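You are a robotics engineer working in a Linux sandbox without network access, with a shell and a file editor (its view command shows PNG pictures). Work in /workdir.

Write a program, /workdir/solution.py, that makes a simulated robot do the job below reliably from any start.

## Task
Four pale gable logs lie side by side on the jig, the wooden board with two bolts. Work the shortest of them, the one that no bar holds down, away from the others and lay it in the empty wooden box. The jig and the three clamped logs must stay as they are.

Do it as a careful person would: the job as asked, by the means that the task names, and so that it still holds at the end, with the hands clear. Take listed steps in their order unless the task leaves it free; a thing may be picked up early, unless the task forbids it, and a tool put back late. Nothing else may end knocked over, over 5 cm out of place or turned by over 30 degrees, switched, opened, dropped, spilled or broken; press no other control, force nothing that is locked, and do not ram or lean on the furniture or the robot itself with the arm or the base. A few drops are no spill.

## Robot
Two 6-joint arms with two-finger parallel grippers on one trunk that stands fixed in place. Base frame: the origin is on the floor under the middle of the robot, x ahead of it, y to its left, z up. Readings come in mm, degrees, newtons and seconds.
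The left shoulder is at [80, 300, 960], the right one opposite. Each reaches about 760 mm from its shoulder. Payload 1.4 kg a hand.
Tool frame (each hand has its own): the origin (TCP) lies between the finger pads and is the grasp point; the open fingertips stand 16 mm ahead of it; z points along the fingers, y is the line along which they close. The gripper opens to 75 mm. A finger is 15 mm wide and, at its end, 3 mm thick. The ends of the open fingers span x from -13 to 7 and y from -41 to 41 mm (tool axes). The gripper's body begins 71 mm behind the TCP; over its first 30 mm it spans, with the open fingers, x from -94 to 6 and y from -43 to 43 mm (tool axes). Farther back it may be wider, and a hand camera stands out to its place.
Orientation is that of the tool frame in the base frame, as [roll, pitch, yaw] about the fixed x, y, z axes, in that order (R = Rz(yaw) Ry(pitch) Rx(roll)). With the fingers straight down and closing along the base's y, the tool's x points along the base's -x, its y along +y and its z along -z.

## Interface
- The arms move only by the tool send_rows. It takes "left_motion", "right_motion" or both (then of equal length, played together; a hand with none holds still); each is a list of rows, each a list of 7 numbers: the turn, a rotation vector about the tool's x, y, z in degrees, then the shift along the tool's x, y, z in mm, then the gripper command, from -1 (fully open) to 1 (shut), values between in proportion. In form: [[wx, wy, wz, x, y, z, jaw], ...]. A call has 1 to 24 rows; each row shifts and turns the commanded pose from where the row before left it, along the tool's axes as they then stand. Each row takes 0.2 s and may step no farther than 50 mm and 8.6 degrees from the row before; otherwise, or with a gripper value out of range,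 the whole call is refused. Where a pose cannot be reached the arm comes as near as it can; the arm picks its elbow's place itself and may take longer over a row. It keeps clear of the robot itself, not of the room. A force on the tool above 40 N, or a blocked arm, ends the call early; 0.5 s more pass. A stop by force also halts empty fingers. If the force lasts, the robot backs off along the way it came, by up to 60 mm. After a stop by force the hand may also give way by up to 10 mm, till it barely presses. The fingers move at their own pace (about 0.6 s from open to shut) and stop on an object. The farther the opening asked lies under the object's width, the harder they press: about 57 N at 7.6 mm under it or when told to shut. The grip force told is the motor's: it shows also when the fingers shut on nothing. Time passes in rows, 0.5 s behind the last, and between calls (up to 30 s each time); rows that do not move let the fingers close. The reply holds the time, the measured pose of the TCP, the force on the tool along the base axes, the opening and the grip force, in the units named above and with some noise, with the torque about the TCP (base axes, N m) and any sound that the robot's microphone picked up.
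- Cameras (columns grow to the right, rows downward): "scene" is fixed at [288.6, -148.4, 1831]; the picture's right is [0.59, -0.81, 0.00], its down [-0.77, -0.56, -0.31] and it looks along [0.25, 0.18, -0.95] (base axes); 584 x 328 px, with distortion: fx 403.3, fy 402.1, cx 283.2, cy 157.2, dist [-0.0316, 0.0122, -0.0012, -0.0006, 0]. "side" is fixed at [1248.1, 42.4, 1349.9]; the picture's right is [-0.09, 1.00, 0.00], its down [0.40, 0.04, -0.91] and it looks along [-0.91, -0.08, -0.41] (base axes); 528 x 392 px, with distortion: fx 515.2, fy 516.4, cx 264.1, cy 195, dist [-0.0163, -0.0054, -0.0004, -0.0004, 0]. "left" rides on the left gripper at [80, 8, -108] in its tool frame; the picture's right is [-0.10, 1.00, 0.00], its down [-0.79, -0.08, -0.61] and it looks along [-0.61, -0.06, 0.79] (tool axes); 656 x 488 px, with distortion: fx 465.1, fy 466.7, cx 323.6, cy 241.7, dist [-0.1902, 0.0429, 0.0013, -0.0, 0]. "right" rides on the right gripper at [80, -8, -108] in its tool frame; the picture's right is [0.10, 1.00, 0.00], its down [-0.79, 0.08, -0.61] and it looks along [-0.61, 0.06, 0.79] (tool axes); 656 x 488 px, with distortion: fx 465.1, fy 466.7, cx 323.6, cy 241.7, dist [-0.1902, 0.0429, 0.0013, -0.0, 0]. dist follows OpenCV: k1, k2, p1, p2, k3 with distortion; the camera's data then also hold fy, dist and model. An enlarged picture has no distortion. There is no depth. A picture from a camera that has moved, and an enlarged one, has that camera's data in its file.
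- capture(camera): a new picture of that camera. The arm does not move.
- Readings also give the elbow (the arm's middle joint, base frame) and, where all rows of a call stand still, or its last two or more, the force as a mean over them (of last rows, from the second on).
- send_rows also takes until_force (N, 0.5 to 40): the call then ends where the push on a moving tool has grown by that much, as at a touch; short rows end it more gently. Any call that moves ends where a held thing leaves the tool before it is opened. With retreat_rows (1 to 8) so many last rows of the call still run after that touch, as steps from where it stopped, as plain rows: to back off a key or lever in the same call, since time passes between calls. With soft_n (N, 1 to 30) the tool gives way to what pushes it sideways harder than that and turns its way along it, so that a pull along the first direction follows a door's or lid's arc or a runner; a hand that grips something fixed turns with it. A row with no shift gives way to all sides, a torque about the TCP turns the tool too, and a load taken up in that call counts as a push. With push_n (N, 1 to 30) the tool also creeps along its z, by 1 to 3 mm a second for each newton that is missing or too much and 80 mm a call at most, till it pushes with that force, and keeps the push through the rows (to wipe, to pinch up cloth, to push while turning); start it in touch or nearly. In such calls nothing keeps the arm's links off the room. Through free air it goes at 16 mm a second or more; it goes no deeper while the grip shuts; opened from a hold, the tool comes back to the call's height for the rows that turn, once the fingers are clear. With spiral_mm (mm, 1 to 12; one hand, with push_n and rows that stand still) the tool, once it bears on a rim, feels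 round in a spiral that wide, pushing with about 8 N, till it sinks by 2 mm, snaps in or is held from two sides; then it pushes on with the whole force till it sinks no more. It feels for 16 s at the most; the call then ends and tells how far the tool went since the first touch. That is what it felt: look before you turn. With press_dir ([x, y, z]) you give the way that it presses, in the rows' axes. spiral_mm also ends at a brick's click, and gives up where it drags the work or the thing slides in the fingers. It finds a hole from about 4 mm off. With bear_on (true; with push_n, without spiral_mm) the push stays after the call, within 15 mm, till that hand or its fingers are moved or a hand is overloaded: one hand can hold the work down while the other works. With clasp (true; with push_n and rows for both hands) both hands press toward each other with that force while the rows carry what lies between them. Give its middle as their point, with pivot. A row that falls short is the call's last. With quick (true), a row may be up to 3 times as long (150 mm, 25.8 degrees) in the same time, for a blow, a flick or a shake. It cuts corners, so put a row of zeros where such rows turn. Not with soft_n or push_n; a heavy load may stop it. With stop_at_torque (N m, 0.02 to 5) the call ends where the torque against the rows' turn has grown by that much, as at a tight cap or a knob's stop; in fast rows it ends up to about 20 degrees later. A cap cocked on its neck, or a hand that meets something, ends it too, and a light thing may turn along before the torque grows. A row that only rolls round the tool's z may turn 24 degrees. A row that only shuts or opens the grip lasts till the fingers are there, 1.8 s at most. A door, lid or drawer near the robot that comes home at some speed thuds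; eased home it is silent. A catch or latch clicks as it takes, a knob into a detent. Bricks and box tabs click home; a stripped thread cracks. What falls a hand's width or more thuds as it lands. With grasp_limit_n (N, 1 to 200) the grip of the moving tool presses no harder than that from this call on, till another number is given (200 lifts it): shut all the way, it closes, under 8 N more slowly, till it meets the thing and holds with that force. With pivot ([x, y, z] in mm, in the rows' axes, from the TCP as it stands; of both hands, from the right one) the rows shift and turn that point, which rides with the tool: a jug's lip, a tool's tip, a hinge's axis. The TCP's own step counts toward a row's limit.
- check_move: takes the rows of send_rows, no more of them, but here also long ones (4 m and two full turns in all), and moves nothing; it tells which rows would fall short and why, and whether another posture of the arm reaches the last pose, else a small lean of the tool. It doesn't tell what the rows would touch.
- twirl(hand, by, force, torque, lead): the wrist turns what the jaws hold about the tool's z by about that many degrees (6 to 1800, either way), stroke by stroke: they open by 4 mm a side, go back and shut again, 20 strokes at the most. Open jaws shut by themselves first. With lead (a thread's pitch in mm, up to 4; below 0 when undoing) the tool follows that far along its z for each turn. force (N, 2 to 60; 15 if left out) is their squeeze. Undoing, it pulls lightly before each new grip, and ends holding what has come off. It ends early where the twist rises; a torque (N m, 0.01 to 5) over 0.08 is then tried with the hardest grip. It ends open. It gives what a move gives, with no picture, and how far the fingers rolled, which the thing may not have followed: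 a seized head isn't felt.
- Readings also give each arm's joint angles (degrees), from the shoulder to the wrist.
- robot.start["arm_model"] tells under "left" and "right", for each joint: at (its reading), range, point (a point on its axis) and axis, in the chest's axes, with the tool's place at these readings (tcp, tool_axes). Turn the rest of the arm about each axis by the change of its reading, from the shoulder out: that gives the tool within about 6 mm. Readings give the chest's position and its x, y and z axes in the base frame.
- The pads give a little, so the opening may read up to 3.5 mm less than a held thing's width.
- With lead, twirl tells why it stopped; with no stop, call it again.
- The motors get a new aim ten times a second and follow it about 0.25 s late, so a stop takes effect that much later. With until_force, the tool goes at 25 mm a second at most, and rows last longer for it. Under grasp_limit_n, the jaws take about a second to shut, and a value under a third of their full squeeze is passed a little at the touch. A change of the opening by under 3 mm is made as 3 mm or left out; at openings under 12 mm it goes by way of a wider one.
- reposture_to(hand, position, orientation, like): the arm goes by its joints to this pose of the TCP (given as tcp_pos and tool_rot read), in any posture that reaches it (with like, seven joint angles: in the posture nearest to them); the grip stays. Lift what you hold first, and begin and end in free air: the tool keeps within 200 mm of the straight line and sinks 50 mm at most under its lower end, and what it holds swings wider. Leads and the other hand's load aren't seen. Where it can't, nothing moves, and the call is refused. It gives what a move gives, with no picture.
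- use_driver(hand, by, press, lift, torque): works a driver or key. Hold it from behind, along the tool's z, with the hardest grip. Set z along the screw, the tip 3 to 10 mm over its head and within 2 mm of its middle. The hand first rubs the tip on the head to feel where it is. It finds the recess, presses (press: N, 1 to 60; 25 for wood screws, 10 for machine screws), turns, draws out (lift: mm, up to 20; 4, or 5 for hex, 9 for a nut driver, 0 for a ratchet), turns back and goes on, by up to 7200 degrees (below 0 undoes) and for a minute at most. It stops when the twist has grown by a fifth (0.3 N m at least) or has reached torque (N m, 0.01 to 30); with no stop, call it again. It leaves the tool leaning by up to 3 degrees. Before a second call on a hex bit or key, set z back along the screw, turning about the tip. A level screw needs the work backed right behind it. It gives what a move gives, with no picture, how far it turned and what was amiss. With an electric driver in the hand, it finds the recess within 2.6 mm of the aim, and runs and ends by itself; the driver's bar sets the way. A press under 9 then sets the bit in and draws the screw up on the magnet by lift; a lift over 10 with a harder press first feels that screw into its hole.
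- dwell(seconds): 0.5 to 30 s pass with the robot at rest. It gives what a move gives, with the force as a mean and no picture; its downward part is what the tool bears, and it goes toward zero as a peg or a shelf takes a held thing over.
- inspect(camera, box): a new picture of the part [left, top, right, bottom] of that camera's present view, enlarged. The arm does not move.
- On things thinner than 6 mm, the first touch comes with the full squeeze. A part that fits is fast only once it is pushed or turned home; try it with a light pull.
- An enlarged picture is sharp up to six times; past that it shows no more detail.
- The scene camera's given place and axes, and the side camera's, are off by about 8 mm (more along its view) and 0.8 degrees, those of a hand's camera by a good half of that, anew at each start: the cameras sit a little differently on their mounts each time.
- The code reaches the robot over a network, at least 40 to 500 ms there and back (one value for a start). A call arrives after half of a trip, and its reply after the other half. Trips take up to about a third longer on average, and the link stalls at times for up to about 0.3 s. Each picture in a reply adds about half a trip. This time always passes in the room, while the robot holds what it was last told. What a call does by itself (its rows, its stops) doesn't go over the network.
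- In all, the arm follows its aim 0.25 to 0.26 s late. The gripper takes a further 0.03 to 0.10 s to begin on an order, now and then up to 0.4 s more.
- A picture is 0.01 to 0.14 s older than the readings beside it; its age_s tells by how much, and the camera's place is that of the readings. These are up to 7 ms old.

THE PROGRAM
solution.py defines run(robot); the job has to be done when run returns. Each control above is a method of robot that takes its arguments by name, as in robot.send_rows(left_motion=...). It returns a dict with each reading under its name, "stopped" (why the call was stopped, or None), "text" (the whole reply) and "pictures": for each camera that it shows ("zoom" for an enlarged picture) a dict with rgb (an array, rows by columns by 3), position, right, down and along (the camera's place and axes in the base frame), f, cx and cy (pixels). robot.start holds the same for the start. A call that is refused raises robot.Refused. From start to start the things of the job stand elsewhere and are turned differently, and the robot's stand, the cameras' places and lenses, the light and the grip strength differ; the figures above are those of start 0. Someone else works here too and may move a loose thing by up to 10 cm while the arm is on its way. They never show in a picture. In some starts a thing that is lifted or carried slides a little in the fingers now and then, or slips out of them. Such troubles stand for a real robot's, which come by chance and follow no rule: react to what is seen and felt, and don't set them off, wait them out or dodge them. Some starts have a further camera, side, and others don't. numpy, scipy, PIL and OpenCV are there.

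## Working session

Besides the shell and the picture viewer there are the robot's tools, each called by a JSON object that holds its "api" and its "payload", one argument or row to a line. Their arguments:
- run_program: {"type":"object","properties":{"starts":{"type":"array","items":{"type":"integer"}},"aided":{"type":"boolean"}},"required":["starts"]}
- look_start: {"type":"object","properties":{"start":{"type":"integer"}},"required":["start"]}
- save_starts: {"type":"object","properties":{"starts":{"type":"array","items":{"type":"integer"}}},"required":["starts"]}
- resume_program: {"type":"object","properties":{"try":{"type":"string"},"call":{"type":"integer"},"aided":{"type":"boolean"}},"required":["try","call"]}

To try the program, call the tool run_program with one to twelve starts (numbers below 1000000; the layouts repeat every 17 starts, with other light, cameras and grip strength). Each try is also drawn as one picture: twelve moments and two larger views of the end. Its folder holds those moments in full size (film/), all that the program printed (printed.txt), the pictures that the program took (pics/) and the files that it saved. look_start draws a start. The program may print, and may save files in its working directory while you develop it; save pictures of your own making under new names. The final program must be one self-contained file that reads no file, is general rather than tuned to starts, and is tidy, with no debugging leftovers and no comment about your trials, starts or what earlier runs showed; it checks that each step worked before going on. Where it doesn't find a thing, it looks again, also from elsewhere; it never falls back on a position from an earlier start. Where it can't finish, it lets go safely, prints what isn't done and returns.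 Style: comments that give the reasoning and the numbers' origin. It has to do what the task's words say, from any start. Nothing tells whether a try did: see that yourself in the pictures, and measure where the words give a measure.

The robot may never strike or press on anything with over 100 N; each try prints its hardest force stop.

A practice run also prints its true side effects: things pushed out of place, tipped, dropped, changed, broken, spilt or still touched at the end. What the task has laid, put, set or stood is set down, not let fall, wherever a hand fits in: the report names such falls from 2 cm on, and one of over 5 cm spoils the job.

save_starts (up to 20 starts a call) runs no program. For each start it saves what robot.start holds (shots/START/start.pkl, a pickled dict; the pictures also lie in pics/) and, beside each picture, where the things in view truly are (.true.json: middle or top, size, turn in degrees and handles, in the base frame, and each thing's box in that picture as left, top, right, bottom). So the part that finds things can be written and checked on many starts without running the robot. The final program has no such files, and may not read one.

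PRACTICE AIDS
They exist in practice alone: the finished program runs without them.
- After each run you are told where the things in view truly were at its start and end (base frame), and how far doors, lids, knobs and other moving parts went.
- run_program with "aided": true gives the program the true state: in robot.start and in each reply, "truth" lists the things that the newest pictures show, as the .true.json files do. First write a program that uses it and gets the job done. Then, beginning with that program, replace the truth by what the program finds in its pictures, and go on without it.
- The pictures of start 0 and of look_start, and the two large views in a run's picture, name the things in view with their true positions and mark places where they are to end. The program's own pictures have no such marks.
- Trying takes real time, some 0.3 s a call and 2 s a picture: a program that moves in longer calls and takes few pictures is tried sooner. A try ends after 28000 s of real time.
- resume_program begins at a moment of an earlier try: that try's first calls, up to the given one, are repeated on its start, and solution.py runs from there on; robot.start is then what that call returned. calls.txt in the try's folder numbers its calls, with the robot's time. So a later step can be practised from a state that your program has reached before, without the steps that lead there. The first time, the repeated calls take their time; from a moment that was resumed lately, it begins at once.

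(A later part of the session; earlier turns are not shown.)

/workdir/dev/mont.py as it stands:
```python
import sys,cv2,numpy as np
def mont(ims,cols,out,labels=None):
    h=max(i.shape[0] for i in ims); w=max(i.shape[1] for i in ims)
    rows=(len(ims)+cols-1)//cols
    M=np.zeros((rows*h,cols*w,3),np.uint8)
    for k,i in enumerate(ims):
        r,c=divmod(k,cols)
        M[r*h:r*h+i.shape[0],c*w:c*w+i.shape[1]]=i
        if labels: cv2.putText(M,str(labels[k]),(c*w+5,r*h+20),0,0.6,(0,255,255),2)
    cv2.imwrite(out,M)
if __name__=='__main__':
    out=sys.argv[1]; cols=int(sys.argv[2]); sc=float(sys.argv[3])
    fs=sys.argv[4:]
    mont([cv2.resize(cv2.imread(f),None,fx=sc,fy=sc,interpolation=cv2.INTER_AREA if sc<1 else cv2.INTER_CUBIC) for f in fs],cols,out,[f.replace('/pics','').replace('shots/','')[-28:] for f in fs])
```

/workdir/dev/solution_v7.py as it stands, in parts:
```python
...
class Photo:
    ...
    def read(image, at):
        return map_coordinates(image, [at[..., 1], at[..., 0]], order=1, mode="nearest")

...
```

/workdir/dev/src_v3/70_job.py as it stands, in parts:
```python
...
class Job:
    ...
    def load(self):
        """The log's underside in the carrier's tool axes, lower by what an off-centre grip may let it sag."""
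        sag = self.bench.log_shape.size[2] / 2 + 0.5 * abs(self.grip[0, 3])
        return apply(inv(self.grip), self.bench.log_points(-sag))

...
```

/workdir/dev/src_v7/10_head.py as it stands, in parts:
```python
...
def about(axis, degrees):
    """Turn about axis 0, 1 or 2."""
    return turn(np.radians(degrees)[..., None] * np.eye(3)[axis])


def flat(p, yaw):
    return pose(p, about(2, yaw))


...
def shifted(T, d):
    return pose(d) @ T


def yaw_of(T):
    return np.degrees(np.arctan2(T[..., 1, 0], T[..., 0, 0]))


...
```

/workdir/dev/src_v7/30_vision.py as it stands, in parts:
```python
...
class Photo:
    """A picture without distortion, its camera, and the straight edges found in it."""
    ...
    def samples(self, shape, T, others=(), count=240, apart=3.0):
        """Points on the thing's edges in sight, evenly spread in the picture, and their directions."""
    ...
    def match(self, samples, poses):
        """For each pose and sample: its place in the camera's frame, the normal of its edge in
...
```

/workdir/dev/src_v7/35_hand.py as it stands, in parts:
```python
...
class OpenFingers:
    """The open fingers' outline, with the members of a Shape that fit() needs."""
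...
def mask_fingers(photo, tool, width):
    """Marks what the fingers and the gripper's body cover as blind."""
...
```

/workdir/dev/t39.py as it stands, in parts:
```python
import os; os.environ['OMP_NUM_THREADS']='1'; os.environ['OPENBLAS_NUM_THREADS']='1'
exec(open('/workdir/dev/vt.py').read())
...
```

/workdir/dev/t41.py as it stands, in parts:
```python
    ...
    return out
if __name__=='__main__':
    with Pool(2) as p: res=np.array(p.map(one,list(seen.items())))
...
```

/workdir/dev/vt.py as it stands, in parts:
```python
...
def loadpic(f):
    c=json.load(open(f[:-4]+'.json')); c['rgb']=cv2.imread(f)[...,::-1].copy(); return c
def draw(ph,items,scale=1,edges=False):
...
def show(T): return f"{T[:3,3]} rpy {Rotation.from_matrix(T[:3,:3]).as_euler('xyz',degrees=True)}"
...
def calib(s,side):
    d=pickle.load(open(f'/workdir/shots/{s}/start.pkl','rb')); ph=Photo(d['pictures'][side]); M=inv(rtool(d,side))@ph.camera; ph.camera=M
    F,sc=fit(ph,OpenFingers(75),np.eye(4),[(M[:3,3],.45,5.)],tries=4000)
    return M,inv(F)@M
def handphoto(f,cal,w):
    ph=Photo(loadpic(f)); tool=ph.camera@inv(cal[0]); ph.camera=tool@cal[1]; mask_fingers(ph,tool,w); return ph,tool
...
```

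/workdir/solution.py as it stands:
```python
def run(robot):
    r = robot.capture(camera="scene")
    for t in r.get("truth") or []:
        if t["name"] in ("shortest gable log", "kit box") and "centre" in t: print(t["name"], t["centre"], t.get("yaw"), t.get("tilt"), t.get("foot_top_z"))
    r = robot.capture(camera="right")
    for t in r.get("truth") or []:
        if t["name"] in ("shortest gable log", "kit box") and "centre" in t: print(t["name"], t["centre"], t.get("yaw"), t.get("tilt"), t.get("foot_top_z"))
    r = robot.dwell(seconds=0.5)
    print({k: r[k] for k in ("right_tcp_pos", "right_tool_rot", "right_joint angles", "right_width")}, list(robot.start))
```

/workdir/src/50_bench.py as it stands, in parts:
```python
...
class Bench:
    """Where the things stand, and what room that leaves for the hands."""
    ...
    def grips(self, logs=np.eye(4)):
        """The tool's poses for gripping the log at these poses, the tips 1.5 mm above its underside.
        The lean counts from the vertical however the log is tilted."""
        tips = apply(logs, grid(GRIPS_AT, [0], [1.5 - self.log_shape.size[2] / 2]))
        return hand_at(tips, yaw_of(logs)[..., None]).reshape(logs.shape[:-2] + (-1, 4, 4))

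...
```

View /workdir/dev/m.png

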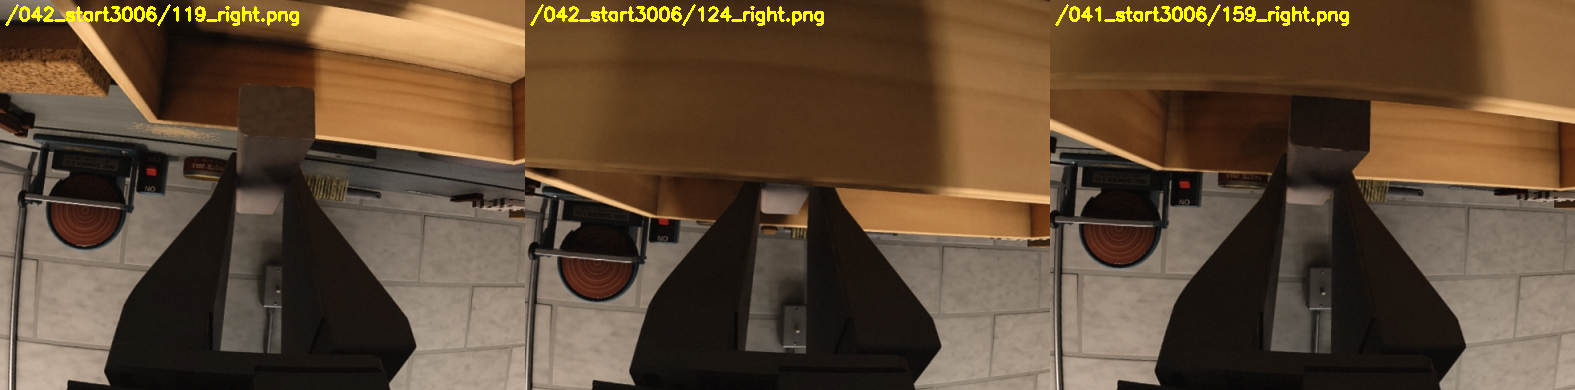

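{"api": "resume_program", "payload": {
  "try": "041_start3006",
  "call": 130,
  "aided": true
}}

```text
start 3006: the program ran to its end; ended at 258 s after 3 calls; force stops 0; side effects: gable log is still touched; picture: runs/046_start3006/film.png
truly, at the start (base frame, mm): shortest gable log middle [586.0, 171.0, 887.0], turned -60.0 degrees; kit box top [675.0, -161.0, 875.0], turned 98.0 degrees; short gable log middle [602.0, 181.0, 888.0], turned -60.0 degrees; long gable log middle [619.0, 191.0, 890.0], turned -60.0 degrees; longest gable log middle [636.0, 201.0, 891.0], turned -60.0 degrees; long hold-down bar middle [659.0, 197.0, 906.0], turned -33.0 degrees; small parts jig middle [667.0, 230.0, 905.0], turned -90.0 degrees; left wing nut middle [661.0, 195.0, 921.0], turned -90.0 degrees; kit box middle [675.0, -161.0, 900.0], turned 98.0 degrees; heel block middle [717.0, 161.0, 897.0], turned -120.0 degrees; heel block middle [665.0, 71.0, 893.0], turned -60.0 degrees; sanding block middle [800.0, -370.0, 885.0], turned -82.0 degrees; pine offcut middle [791.0, -190.0, 877.0], turned -133.0 degrees; pine offcut middle [800.0, -145.0, 877.0], turned -9.0 degrees
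truly, at the end (base frame, mm): shortest gable log middle [691.0, -204.0, 957.0], turned 8.0 degrees; kit box top [676.0, -162.0, 875.0], turned 97.0 degrees; kit box middle [676.0, -162.0, 900.0], turned 97.0 degrees; pine offcut middle [791.0, -190.0, 877.0], turned -133.0 degrees; pine offcut middle [800.0, -145.0, 877.0], turned -9.0 degrees; pine offcut middle [794.0, -100.0, 877.0], turned -125.0 degrees; sanding block middle [800.0, -370.0, 885.0], turned -82.0 degrees; right wing nut middle [830.0, -50.0, 878.0], turned -90.0 degrees; heel block middle [665.0, 71.0, 893.0], turned -60.0 degrees; short gable log middle [603.0, 181.0, 888.0], turned -60.0 degrees; long gable log middle [619.0, 191.0, 890.0], turned -60.0 degrees; short hold-down bar middle [1000.0, -53.0, 876.0], turned -90.0 degrees; longest gable log middle [636.0, 201.0, 891.0], turned -60.0 degrees; heel block middle [717.0, 161.0, 897.0], turned -120.0 degrees; long hold-down bar middle [659.0, 197.0, 906.0], turned -33.0 degrees; left wing nut middle [661.0, 195.0, 921.0], turned -90.0 degrees
shortest gable log [691.0, -204.0, 957.0] 8.0 7 [943.0, 970.0]
kit box [676.0, -162.0, 900.0] 97.0 0 [870.0, 930.0]
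shortest gable log [691.0, -204.0, 957.0] 8.0 7 [943.0, 970.0]
kit box [676.0, -162.0, 900.0] 97.0 0 [870.0, 930.0]
{'right_tcp_pos': [690.6, -204.6, 958.7], 'right_tool_rot': [178.7, 47.3, -171.6], 'right_joint angles': [8.2, 58.5, 0.0, 32.4, 41.8, 88.6, -0.1], 'right_width': 18.3} ['stopped', 'text', 'time_s', 'left_tcp_pos', 'left_tool_rot', 'left_force', 'left_moment', 'left_width', 'left_grasp_force', 'left_joint angles', 'left_elbow', 'right_tcp_pos', 'right_tool_rot', 'right_force', 'right_moment', 'right_width', 'right_grasp_force', 'right_joint angles', 'right_elbow', "right joints allow a turn about the tool's z of", 'chest position', 'chest axes', 'truth', 'pictures', 'arm_model']
```

{"api": "resume_program", "payload": {
  "try": "041_start3006",
  "call": 131,
  "aided": true
}}

```text
start 3006: the program ran to its end; ended at 260 s after 3 calls; force stops 0; side effects: gable log is still touched; picture: runs/047_start3006/film.png
truly, at the start (base frame, mm): shortest gable log middle [586.0, 171.0, 887.0], turned -60.0 degrees; kit box top [675.0, -161.0, 875.0], turned 98.0 degrees; short gable log middle [602.0, 181.0, 888.0], turned -60.0 degrees; long gable log middle [619.0, 191.0, 890.0], turned -60.0 degrees; longest gable log middle [636.0, 201.0, 891.0], turned -60.0 degrees; long hold-down bar middle [659.0, 197.0, 906.0], turned -33.0 degrees; small parts jig middle [667.0, 230.0, 905.0], turned -90.0 degrees; left wing nut middle [661.0, 195.0, 921.0], turned -90.0 degrees; kit box middle [675.0, -161.0, 900.0], turned 98.0 degrees; heel block middle [717.0, 161.0, 897.0], turned -120.0 degrees; heel block middle [665.0, 71.0, 893.0], turned -60.0 degrees; sanding block middle [800.0, -370.0, 885.0], turned -82.0 degrees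; pine offcut middle [791.0, -190.0, 877.0], turned -133.0 degrees; pine offcut middle [800.0, -145.0, 877.0], turned -9.0 degrees
truly, at the end (base frame, mm): shortest gable log middle [691.0, -202.0, 960.0], turned 8.0 degrees; kit box top [676.0, -162.0, 875.0], turned 97.0 degrees; kit box middle [676.0, -162.0, 900.0], turned 97.0 degrees; pine offcut middle [791.0, -190.0, 877.0], turned -133.0 degrees; pine offcut middle [800.0, -145.0, 877.0], turned -9.0 degrees; pine offcut middle [794.0, -100.0, 877.0], turned -125.0 degrees; sanding block middle [800.0, -370.0, 885.0], turned -82.0 degrees; right wing nut middle [830.0, -50.0, 878.0], turned -90.0 degrees; heel block middle [665.0, 71.0, 893.0], turned -60.0 degrees; short gable log middle [603.0, 181.0, 888.0], turned -60.0 degrees; long gable log middle [619.0, 191.0, 890.0], turned -60.0 degrees; short hold-down bar middle [1000.0, -53.0, 876.0], turned -90.0 degrees; longest gable log middle [636.0, 201.0, 891.0], turned -60.0 degrees; heel block middle [717.0, 161.0, 897.0], turned -120.0 degrees; long hold-down bar middle [659.0, 197.0, 906.0], turned -33.0 degrees; left wing nut middle [661.0, 195.0, 921.0], turned -90.0 degrees
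shortest gable log [691.0, -202.0, 960.0] 8.0 7 [946.0, 973.0]
kit box [676.0, -162.0, 900.0] 97.0 0 [870.0, 930.0]
shortest gable log [691.0, -202.0, 960.0] 8.0 7 [946.0, 973.0]
kit box [676.0, -162.0, 900.0] 97.0 0 [870.0, 930.0]
{'right_tcp_pos': [689.8, -203.1, 962.0], 'right_tool_rot': [178.6, 47.7, -171.4], 'right_joint angles': [8.3, 57.5, 0.0, 33.8, 41.0, 88.4, -0.2], 'right_width': 18.3} ['stopped', 'text', 'time_s', 'left_tcp_pos', 'left_tool_rot', 'left_force', 'left_moment', 'left_width', 'left_grasp_force', 'left_joint angles', 'left_elbow', 'right_tcp_pos', 'right_tool_rot', 'right_force', 'right_moment', 'right_width', 'right_grasp_force', 'right_joint angles', 'right_elbow', "right joints allow a turn about the tool's z of", 'chest position', 'chest axes', 'truth', 'pictures', 'arm_model']
```

```bash
cd /workdir; cp dev/solution_v7.py solution.py; ls runs/042_start3006/pics | grep -c true; python - <<'EOF'
exec(open('/workdir/dev/vt.py').read())
for s in (0,5,3004,3006):
    for side in ('left','right'):
        M,Mt=calib(s,side); print(s,side,show(M),'|',show(Mt))
EOF
ls -d runs/0[234]*_start* | wc -l; for d in runs/0[234]*_start*; do [ -f $d/log.txt ] && grep -q "^TRUE" $d/log.txt && echo -n "$(basename $d) "; done
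```

```text
0
0 left [  80.1    6.6 -107.6] rpy [-37.8  -0.   95.4] | [ 71.7   9.6 -99.6] rpy [-37.8   0.3  95.4]
0 right [  80.2   -7.7 -109. ] rpy [-37.7   0.   84.3] | [  84.8   -9.8 -111.3] rpy [-37.5  -0.2  84.4]
5 left [  80.     7.1 -107.8] rpy [-37.7  -0.   95.5] | [  76.3    8.1 -112.7] rpy [-37.7   0.5  95.7]
5 right [  80.    -7.7 -108.9] rpy [-37.6  -0.   84.3] | [  88.1   -8.9 -113.8] rpy [-37.5  -0.3  84.2]
3004 left [  79.5    6.8 -107.4] rpy [-37.7   0.1  95.6] | [  78.3   11.4 -111.5] rpy [-37.9   0.2  95.4]
3004 right [  80.3   -7.6 -108.9] rpy [-37.7   0.1  84.4] | [  78.    -9.  -109.7] rpy [-37.7  -0.   84.6]
3006 left [  81.1    8.  -107.6] rpy [-37.8  -0.   95.6] | [  83.     5.8 -111.2] rpy [-37.7   0.3  95.7]
3006 right [  79.6   -7.3 -108.7] rpy [-37.7  -0.   84.4] | [  78.8   -8.6 -103.8] rpy [-37.8   0.1  84.7]
117
020_start30 020_start32 020_start33 020_start34 021_start30 021_start34 021_start38 021_start41 021_start44 022_start11 022_start12 022_start16 022_start6 022_start8 022_start9 027_start20 027_start24 027_start35 027_start36 027_start37 027_start40 027_start57 027_start6 028_start108 028_start39 028_start42 028_start43 028_start45 028_start46 028_start47 028_start48 028_start74 028_start91 029_start49 029_start50 029_start51 029_start52 029_start53 029_start54 029_start55 029_start56 029_start58 029_start59 029_start60 029_start61 032_start2010 033_start2010 034_start120 034_start123 034_start126 034_start130 035_start126 035_start133 036_start126 036_start133 037_start126 037_start133 038_start133 038_start140 038_start146 039_start1011 039_start1017 039_start152 039_start2010 039_start33 039_start9 040_start160 040_start163 040_start166 040_start169 042_start3004 042_start3006 
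```

```bash
cd /workdir; cat > dev/mkheld.py <<'EOF'
exec(open('/workdir/dev/vt.py').read())
import re
def small(im): return cv2.resize(cv2.cvtColor(im,cv2.COLOR_BGR2GRAY),(82,61),interpolation=cv2.INTER_AREA).astype(float)
def und(f):
    c=json.load(open(f[:-4]+'.json')); K=np.array([[c['f'],0,c['cx']],[0,c['fy'],c['cy']],[0,0,1]])
    return cv2.undistort(cv2.imread(f),K,np.array(c['dist']))
num=lambda s:[float(x) for x in re.findall(r'-?\d+\.?\d*',s)]
out=[]
for d in sorted(glob.glob('/workdir/runs/0[234]*_start*')):
    if int(os.path.basename(d)[:3])<27 or not os.path.exists(d+'/log.txt'): continue
    L=open(d+'/log.txt').read().split('\n')
    if not any(l.startswith('TRUE') for l in L): continue
    fs=sorted(glob.glob(d+'/pics/*_left.png')+glob.glob(d+'/pics/*_right.png')); S=None
    mode=None; k=0
    for i,l in enumerate(L):
        if l.startswith('TRUE') and 'gable' in l: tl=num(l.split('log')[1])
        elif l.startswith('TRUE'): tb=num(l.split('box')[1])
        elif l.startswith('PLAN ('): plan=eval(l[5:])
        elif 'move to' in l: side={'l':'left','r':'right'}[l.strip()[0]]; w=num(l.split(' w ')[1])[0]; fresh=True
        elif re.match(r'[a-z_]+ t=',l): mode=l.split()[0]; k=0
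        elif mode=='deliver' and re.match(r'  fit#\d+ hBOX ',l) and fresh:
            fresh=False; n=int(l.split('#')[1].split()[0])
            if not any(re.match(r'  fit#\d+ BOX ',x) for x in L[i+1:i+4]): continue
            if S is None: S=[small(und(f)) for f in fs]
            j=small(cv2.imread(f'{d}/f{n:03d}.jpg')); e=[np.abs(j-s).mean() for s in S]
            out.append(dict(run=d,f=fs[int(np.argmin(e))],side=side,w=w,log=tl,box=tb,plan=plan,k=k,share=float(l.split()[2]),
                            cal=[f for f in fs if f.endswith(side+'.png')][1])); k+=1
pickle.dump(out,open('/workdir/dev/held.pkl','wb')); print(len(out))
for o in out[:6]: print(o)
EOF
time python dev/mkheld.py
```

```text
105
{'run': '/workdir/runs/027_start20', 'f': '/workdir/runs/027_start20/pics/130_right.png', 'side': 'right', 'w': 18.3, 'log': [561.0, -235.0, 957.0, 50.0, 1.0, 950.0, 965.0], 'box': [564.0, -210.0, 900.0, -121.0, 0.0, 870.0, 930.0], 'plan': (7.4, 'right', 0, -2, 38, '[ 556.2 -238.   882. ] [ 0.   0.  49.9]'), 'k': 0, 'share': 0.58, 'cal': '/workdir/runs/027_start20/pics/008_right.png'}
{'run': '/workdir/runs/027_start20', 'f': '/workdir/runs/027_start20/pics/133_right.png', 'side': 'right', 'w': 18.3, 'log': [560.0, -234.0, 919.0, 49.0, 0.0, 911.0, 926.0], 'box': [564.0, -210.0, 900.0, -121.0, 0.0, 870.0, 930.0], 'plan': (7.4, 'right', 0, -2, 38, '[ 556.2 -238.   882. ] [ 0.   0.  49.9]'), 'k': 1, 'share': 0.58, 'cal': '/workdir/runs/027_start20/pics/008_right.png'}
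{'run': '/workdir/runs/027_start24', 'f': '/workdir/runs/027_start24/pics/112_right.png', 'side': 'right', 'w': 18.4, 'log': [604.0, -44.0, 960.0, 9.0, 2.0, 952.0, 969.0], 'box': [628.0, -59.0, 900.0, -1.0, 0.0, 870.0, 930.0], 'plan': (15.2, 'right', 13, -2, 38, '[616.7 -56.2 882. ] [0.  0.  8.8]'), 'k': 0, 'share': 0.58, 'cal': '/workdir/runs/027_start24/pics/008_right.png'}
{'run': '/workdir/runs/027_start24', 'f': '/workdir/runs/027_start24/pics/116_right.png', 'side': 'right', 'w': 18.4, 'log': [604.0, -50.0, 917.0, 10.0, 0.0, 910.0, 925.0], 'box': [628.0, -59.0, 900.0, -1.0, 0.0, 870.0, 930.0], 'plan': (15.2, 'right', 13, -2, 38, '[616.7 -56.2 882. ] [0.  0.  8.8]'), 'k': 1, 'share': 0.5, 'cal': '/workdir/runs/027_start24/pics/008_right.png'}
{'run': '/workdir/runs/027_start35', 'f': '/workdir/runs/027_start35/pics/126_right.png', 'side': 'right', 'w': 18.2, 'log': [508.0, -178.0, 951.0, 74.0, 2.0, 942.0, 960.0], 'box': [501.0, -151.0, 900.0, 84.0, 0.0, 870.0, 930.0], 'plan': (17.0, 'right', 12, -2, 38, '[ 508.2 -198.6  882. ] [ 0.   0.  74.4]'), 'k': 0, 'share': 0.64, 'cal': '/workdir/runs/027_start35/pics/007_right.png'}
{'run': '/workdir/runs/027_start35', 'f': '/workdir/runs/027_start35/pics/130_right.png', 'side': 'right', 'w': 18.2, 'log': [511.0, -173.0, 920.0, 73.0, 0.0, 913.0, 928.0], 'box': [501.0, -151.0, 900.0, 84.0, 0.0, 870.0, 930.0], 'plan': (17.0, 'right', 12, -2, 38, '[ 508.2 -198.6  882. ] [ 0.   0.  74.4]'), 'k': 1, 'share': 0.54, 'cal': '/workdir/runs/027_start35/pics/007_right.png'}
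real	0m13.765s
user	0m11.787s
sys	0m1.740s
```

```bash
cd /workdir; cat > dev/t46.py <<'EOF'
import os; os.environ['OMP_NUM_THREADS']='1'; os.environ['OPENBLAS_NUM_THREADS']='1'
exec(open('/workdir/dev/vt.py').read())
cv2.setNumThreads(1)
from multiprocessing import Pool
H=pickle.load(open('/workdir/dev/held.pkl','rb'))
G={s:calib(0,s)[0] for s in ('left','right')}
def cal(o):
    ph=Photo(loadpic(o['cal'])); M=ph.camera=G[o['side']]
    F,sc=fit(ph,OpenFingers(75),np.eye(4),[(M[:3,3],.45,5.)],tries=4000); return M,inv(F)@M
def one(o):
    ph,tool=handphoto(o['f'],cal(o),o['w'])
    box=flat([*o['box'][:2],870],o['box'][3])
    grip=Bench().grips()[list(GRIPS_AT).index(o['plan'][3])*6+list(LEANS).index(o['plan'][4])]
    g=np.random.default_rng(1).normal(size=3)*4
    d=np.array(o['log'][:3])-(tool@inv(grip))[:3,3]+g
    tool,ph.camera=shifted(tool,d),shifted(ph.camera,d)
    seen,share=fit(ph,BOX,box,[(tool[:3,3],3,8)])
    c=box@inv(seen); tool,ph.camera=c@tool,c@ph.camera
    return dict(o,tool=tool,cam=ph.camera,grip=grip,bshare=share,boxT=box)
if __name__=='__main__':
    with Pool(2) as p: R=p.map(one,H)
    pickle.dump(R,open('/workdir/dev/held2.pkl','wb'))
EOF
time python dev/t46.py
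cat > dev/t47.py <<'EOF'
exec(open('/workdir/dev/vt.py').read())
R=pickle.load(open('/workdir/dev/held2.pkl','rb'))
rows=[];ims=[]
for o in R:
    ph=Photo(loadpic(o['f'])); ph.camera=o['cam']; tool=o['tool']; mask_fingers(ph,tool,o['w'])
    shape=LOGS[0] if o['w']>16 else LOGS[1]
    log=tool@inv(o['grip']); A=about(2,yaw_of(log))
    seen,share=fit(ph,shape,log,[(tool[:3,3],2.5,3)],[(BOX,o['boxT'])],3000)
    t=np.array(o['log'][:3]); a=(log[:3,3]-t)@A; b=(seen[:3,3]-t)@A
    rows.append([o['k'],o['bshare'],share,*a,*b,len(ph.samples(shape,log,[(BOX,o['boxT'])])[0])])
    print(o['run'][-14:],o['k'],o['plan'][3:5],'box %.2f log %.2f'%(o['bshare'],share),a,b,rows[-1][-1])
    ims.append(draw(ph,[(shape,seen)])[20:320,200:460])
rows=np.array(rows)
for k in (0,1):
    r=rows[rows[:,0]==k]; print(k,len(r),'mean',r[:,3:9].mean(0),'sd',r[:,3:9].std(0))
mont(ims[:56:2],7,'/workdir/dev/m.png')
EOF
python dev/t47.py
```

```text
ns/027_start20 0 (-2, 38) box 0.59 log 0.66 [-1.2  0.5  2.3] [-1.4  0.2  2.5] 150
ns/027_start20 1 (-2, 38) box 0.55 log 0.71 [-0.6 -0.3  1.2] [-1.2 -0.5  0.5] 150
ns/027_start24 0 (-2, 38) box 0.57 log 0.60 [-1.4  0.2  1.4] [-2.5  0.2  1.9] 161
ns/027_start24 1 (-2, 38) box 0.50 log 0.62 [-0.4  0.   1.3] [-0.7  0.   1.2] 161
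ns/027_start35 0 (-2, 38) box 0.64 log 0.71 [-3.4 -0.3  3. ] [-2.3 -0.6  2.4] 197
ns/027_start35 1 (-2, 38) box 0.54 log 0.70 [-3.2  1.   3.2] [-0.9  1.1  1.5] 197
ns/027_start36 0 (-2, 19) box 0.61 log 0.82 [-4.4  0.3  5.3] [-1.2 -0.2  4.6] 205
ns/027_start36 1 (-2, 19) box 0.61 log 0.72 [-3.5 -0.3  4.7] [-0.3 -0.4  1.9] 205
ns/027_start37 0 (-2, 38) box 0.54 log 0.62 [0.  1.7 0.9] [1.3 1.3 2.2] 161
ns/027_start37 1 (-2, 38) box 0.57 log 0.66 [-1.6 -0.4  0.7] [-1.5 -0.8  1.1] 161
ns/027_start40 0 (-2, 30) box 0.64 log 0.66 [-5.9  0.8  2.4] [-2.5  0.8  0.9] 196
ns/027_start40 1 (-2, 30) box 0.55 log 0.68 [-5.9  0.5  2.8] [-3.1  0.4  1.7] 196
ns/027_start57 0 (-2, 34) box 0.67 log 0.78 [-3.1  0.1  5.4] [-2.8 -0.1  1.5] 190
ns/027_start57 1 (-2, 34) box 0.63 log 0.76 [-1.9  0.3  5.6] [-1.7 -0.2  1.4] 190
uns/027_start6 0 (-2, 25) box 0.52 log 0.72 [-2.5  1.2  2.9] [-2.2  0.7  1.8] 231
uns/027_start6 1 (-2, 25) box 0.47 log 0.71 [-0.3  2.2  3.4] [0.2 1.7 1.5] 231
s/028_start108 0 (-2, 30) box 0.66 log 0.75 [-3.3  0.1  1.1] [-2.   0.1  1.2] 149
s/028_start108 1 (-2, 30) box 0.61 log 0.79 [-0.4  1.1  1.6] [0.8 1.  1.6] 149
ns/028_start39 0 (-2, 38) box 0.58 log 0.73 [-2.6  1.1  2.8] [-4.5  0.8  1.2] 145
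ns/028_start39 1 (-2, 38) box 0.59 log 0.73 [0.8 0.  2.3] [-1.2 -0.2  0.6] 145
ns/028_start42 0 (-2, 38) box 0.53 log 0.73 [-5.3 -0.   4.8] [-2.5 -0.1  1.8] 154
ns/028_start42 1 (-2, 38) box 0.52 log 0.56 [-4.1 -0.6  4.6] [-2.  -0.8  1.4] 154
ns/028_start43 0 (-2, 19) box 0.64 log 0.80 [-1.1  0.2  1.9] [-0.9  0.2  1.4] 173
ns/028_start43 1 (-2, 19) box 0.61 log 0.77 [0.6 0.5 1.9] [0.6 0.5 1.3] 173
ns/028_start45 0 (-2, 38) box 0.56 log 0.61 [-2.2 -0.1  0.5] [-1.1 -0.2  0.6] 162
ns/028_start45 1 (-2, 38) box 0.54 log 0.67 [-2.1 -0.4  0.8] [-0.5 -0.4  0.6] 162
ns/028_start46 0 (-2, 38) box 0.68 log 0.81 [-3.2 -0.4  2.6] [-2.1 -0.8  2.2] 175
ns/028_start46 1 (-2, 38) box 0.68 log 0.75 [-2.5 -0.2  3. ] [-1.9 -0.4  1.7] 175
ns/028_start47 0 (-2, 38) box 0.49 log 0.69 [-2.3 -1.2 -0.2] [-0.7 -0.3  0.3] 153
ns/028_start47 1 (-2, 38) box 0.52 log 0.67 [-1.4 -0.7  0.5] [-0.1 -0.   0.9] 153
ns/028_start48 0 (-2, 38) box 0.62 log 0.73 [-0.1  1.7  3.6] [-0.3  1.6  2.2] 156
ns/028_start48 1 (-2, 38) box 0.55 log 0.62 [-0.2 -0.9  2.3] [-0.1 -1.   1.3] 34
ns/028_start74 0 (-2, 25) box 0.64 log 0.77 [-3.4  0.4  4.2] [-2.1  0.   3.7] 209
ns/028_start74 1 (-2, 25) box 0.59 log 0.72 [-1.2  1.6  4.1] [-0.3  1.3  2.1] 209
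ns/028_start91 0 (-2, 30) box 0.67 log 0.72 [-2.   0.2  2.9] [-2.4 -0.4  1.2] 193
ns/028_start91 1 (-2, 30) box 0.63 log 0.77 [-0.4  0.5  2.9] [-0.6  0.   1.2] 193
ns/029_start49 0 (-2, 34) box 0.66 log 0.77 [-0.5 -0.9  1.5] [-1.9 -0.9  0.7] 146
ns/029_start49 1 (-2, 34) box 0.71 log 0.83 [1.1 0.1 1.3] [-0.2  0.2  0.8] 146
ns/029_start50 0 (-2, 38) box 0.58 log 0.75 [-2.4  0.2  0.5] [-1.   0.1  0.7] 148
ns/029_start50 1 (-2, 38) box 0.57 log 0.72 [-1.8 -0.2 -0.1] [-0.8 -0.4  0.5] 148
ns/029_start51 0 (-2, 34) box 0.60 log 0.63 [-5.6  0.5  3.6] [-5.1  0.6  2.9] 169
ns/029_start51 1 (-2, 34) box 0.58 log 0.74 [-2.3 -0.4  2.9] [-1.9 -0.5  1.1] 169
ns/029_start52 0 (-2, 34) box 0.63 log 0.76 [-1.  -0.1  1.5] [-1.5 -0.   0.9] 176
ns/029_start52 1 (-2, 34) box 0.55 log 0.77 [-1.3  0.1  1.6] [-1.8  0.2  1. ] 176
ns/029_start53 0 (-2, 30) box 0.55 log 0.67 [-1.6  0.5  1.7] [-0.3  0.3  1.1] 191
ns/029_start53 1 (-2, 30) box 0.53 log 0.70 [-2.9  0.5  1.5] [-2.6  0.2  1.4] 191
ns/029_start54 0 (-2, 19) box 0.61 log 0.70 [-3.2  1.   2.5] [-2.6  0.8  2.6] 227
ns/029_start54 1 (-2, 19) box 0.53 log 0.71 [-0.4  0.4  2.2] [-0.1  0.4  1.7] 227
ns/029_start55 0 (-2, 34) box 0.59 log 0.77 [-2.9  0.2 -0.9] [-1.8 -0.1  1.1] 163
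ns/029_start55 1 (-2, 34) box 0.58 log 0.77 [-2.7 -0.3 -0.1] [-1.  -0.5  1.3] 163
ns/029_start56 0 (-2, 38) box 0.55 log 0.68 [-3.9  1.   2. ] [-4.8  0.7  1.1] 164
ns/029_start56 1 (-2, 38) box 0.54 log 0.75 [-0.3 -0.3  1.5] [-0.7 -0.7  0.3] 164
ns/029_start58 0 (-2, 38) box 0.70 log 0.71 [-3.6  0.3  0.7] [-2.5  0.3  1.5] 140
ns/029_start58 1 (-2, 38) box 0.65 log 0.76 [-2.7  0.2  0.4] [-1.6  0.2  1.2] 140
ns/029_start59 0 (-2, 38) box 0.58 log 0.62 [-2.5  0.   2.9] [-3.  -0.1  2.5] 166
ns/029_start59 1 (-2, 38) box 0.54 log 0.60 [-0.1  0.   3.2] [-0.6 -0.3  3.7] 166
ns/029_start60 0 (-2, 19) box 0.64 log 0.79 [-1.   0.8  3.2] [-1.9  0.4  3.2] 171
ns/029_start60 1 (-2, 19) box 0.54 log 0.72 [0.2 0.3 3.2] [-0.5  0.1  1.3] 171
ns/029_start61 0 (-2, 38) box 0.52 log 0.68 [ 1.1 -1.3  4. ] [-1.2 -1.7  0.8] 178
ns/029_start61 1 (-2, 38) box 0.67 log 0.63 [3.8 0.6 3. ] [ 1.9  0.2 -0.1] 178
/033_start2010 0 (-2, 34) box 0.49 log 0.62 [-2.2  1.2  0.7] [1.1 1.  1.7] 149
/033_start2010 1 (-2, 34) box 0.49 log 0.63 [-3.2 -0.2  0.4] [-0.8 -0.3  0.8] 149
s/034_start120 0 (-2, 30) box 0.66 log 0.74 [-2.   0.4 -0.8] [-1.8  0.2  0.7] 157
s/034_start120 1 (-2, 30) box 0.62 log 0.79 [-0.9  0.4  0.1] [-0.5  0.4  1.4] 157
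s/034_start123 0 (-2, 34) box 0.56 log 0.74 [-1.1  0.1  0.2] [-1.3 -0.2  1.5] 154
s/034_start123 1 (-2, 34) box 0.52 log 0.71 [-0.6  0.5 -0.2] [-0.1  0.4  0.6] 154
s/034_start130 0 (-2, 38) box 0.52 log 0.68 [-3.4 -0.5  0.5] [-0.4 -0.1  1.4] 181
s/034_start130 1 (-2, 38) box 0.58 log 0.68 [-3.2 -1.   0.7] [-0.4 -0.6  0.9] 181
s/035_start133 0 (-2, 38) box 0.45 log 0.70 [-0.4  2.8  1.6] [0.8 2.7 2.2] 139
s/035_start133 1 (-2, 38) box 0.56 log 0.65 [-4.3 -0.3 -0.7] [-4.1 -0.1  0.6] 20
s/037_start126 0 (-2, 38) box 0.69 log 0.64 [-2.   0.6  0.3] [-2.7  0.6  1.7] 141
s/037_start126 1 (-2, 38) box 0.61 log 0.68 [-1.1  0.3 -0.2] [-0.5  0.4  0.6] 141
s/038_start133 0 (-2, 38) box 0.57 log 0.66 [-1.6  1.1  4.6] [-0.3  0.9  1.3] 138
s/038_start133 1 (-2, 38) box 0.57 log 0.72 [-3.6 -0.3  4. ] [-3.9 -0.5  2.4] 19
s/038_start140 0 (-2, 34) box 0.51 log 0.68 [-2.4 -0.4  4.6] [-1.  -1.2  2.5] 195
s/038_start140 1 (-2, 34) box 0.50 log 0.67 [-2.8 -0.1  4.3] [-1.5 -0.4  0.3] 195
s/038_start146 0 (-2, 38) box 0.55 log 0.54 [-0.3  1.2  2.4] [-1.7  0.7  3.2] 146
s/038_start146 1 (-2, 38) box 0.53 log 0.75 [ 3.7 -2.9 -0.7] [ 3.7 -3.  -0.5] 70
/039_start1011 0 (-2, 38) box 0.58 log 0.76 [-4.8  0.5  0.1] [-2.4  0.3  1. ] 175
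/039_start1011 1 (-2, 38) box 0.60 log 0.75 [-3.4 -0.3 -0.7] [-0.4 -0.4 -0.1] 175
/039_start1017 0 (-2, 38) box 0.57 log 0.70 [-0.4  1.5  2.7] [-2.1  1.1  2.6] 168
/039_start1017 1 (-2, 38) box 0.50 log 0.62 [ 0.7 -1.9  0.3] [ 0.9 -2.1  0.2] 29
s/039_start152 0 (-2, 25) box 0.63 log 0.74 [-2.4  0.2  3.9] [-1.4  0.1  1.8] 164
s/039_start152 1 (-2, 25) box 0.57 log 0.76 [0.7 1.1 4.2] [1.7 1.  1.7] 164
/039_start2010 0 (-2, 34) box 0.49 log 0.69 [-1.7  0.   2.7] [-0.7 -0.1  0.5] 149
/039_start2010 1 (-2, 34) box 0.47 log 0.70 [-1.6 -0.4  2.9] [-0.7 -0.5  0.5] 149
ns/039_start33 0 (-2, 38) box 0.57 log 0.71 [0.3 0.7 1.2] [-0.5  0.5  1.2] 144
ns/039_start33 1 (-2, 38) box 0.52 log 0.70 [-0.2 -0.1  1.2] [-0.7 -0.2  1.3] 144
uns/039_start9 0 (-2, 19) box 0.63 log 0.80 [-3.6  0.3  1.1] [-2.  -0.1  1.6] 218
uns/039_start9 1 (-2, 19) box 0.57 log 0.75 [-2.7 -0.1  1.7] [-1.3 -0.4  1.5] 218
s/040_start160 0 (-2, 38) box 0.60 log 0.72 [-3.1 -0.1  0.9] [-2.7 -0.4  1. ] 166
s/040_start160 1 (-2, 38) box 0.63 log 0.73 [-1.3  0.7  0.5] [-0.6  0.3  0.5] 166
s/040_start163 0 (-2, 34) box 0.57 log 0.61 [3.5 0.  1.8] [-0.7 -0.8  0.4] 172
s/040_start163 1 (-2, 34) box 0.58 log 0.66 [3.  0.5 1.9] [-1.  -0.2  2.8] 107
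s/040_start166 0 (-2, 25) box 0.62 log 0.67 [-2.4 -0.7  2.6] [-1.7 -0.7  3.2] 183
s/040_start166 0 (-2, 25) box 0.65 log 0.75 [-2.8 -1.1  1.1] [-2.1 -1.   1.6] 183
s/040_start166 1 (-2, 25) box 0.69 log 0.80 [-1.2  0.   0.9] [-0.8 -0.   1.7] 183
s/040_start169 0 (-2, 19) box 0.63 log 0.71 [-3.7 -1.4 -1.2] [-0.7 -1.6  2. ] 167
s/040_start169 1 (-2, 19) box 0.61 log 0.59 [-4.3 -1.2 -1.2] [-1.6 -1.4  2.1] 167
s/040_start169 0 (-2, 19) box 0.57 log 0.60 [-5.8  0.1 -1.4] [-2.6  0.1  1.5] 167
s/040_start169 1 (-2, 19) box 0.50 log 0.68 [-2.8 -0.2  0.6] [ 0.3 -0.1  1.7] 167
/042_start3004 0 (-2, 38) box 0.66 log 0.76 [-0.5  0.2  0.1] [-2.8 -0.7  0.6] 170
/042_start3004 1 (-2, 38) box 0.67 log 0.80 [ 1.1  0.4 -0.5] [-0.9 -0.3  0.9] 170
/042_start3006 0 (-2, 38) box 0.59 log 0.63 [-1.7  2.5  3.3] [-0.8  1.8  3.1] 172
/042_start3006 1 (-2, 38) box 0.63 log 0.81 [-3.5 -1.   1.8] [-3.6 -0.9  1. ] 20
0 53 mean [-2.3  0.3  2.  -1.7  0.1  1.7] sd [1.7 0.8 1.6 1.2 0.8 0.9]
1 52 mean [-1.3 -0.   1.7 -0.8 -0.2  1.2] sd [2.  0.8 1.6 1.3 0.8 0.7]
real	0m50.959s
user	1m33.456s
sys	0m2.045s
```

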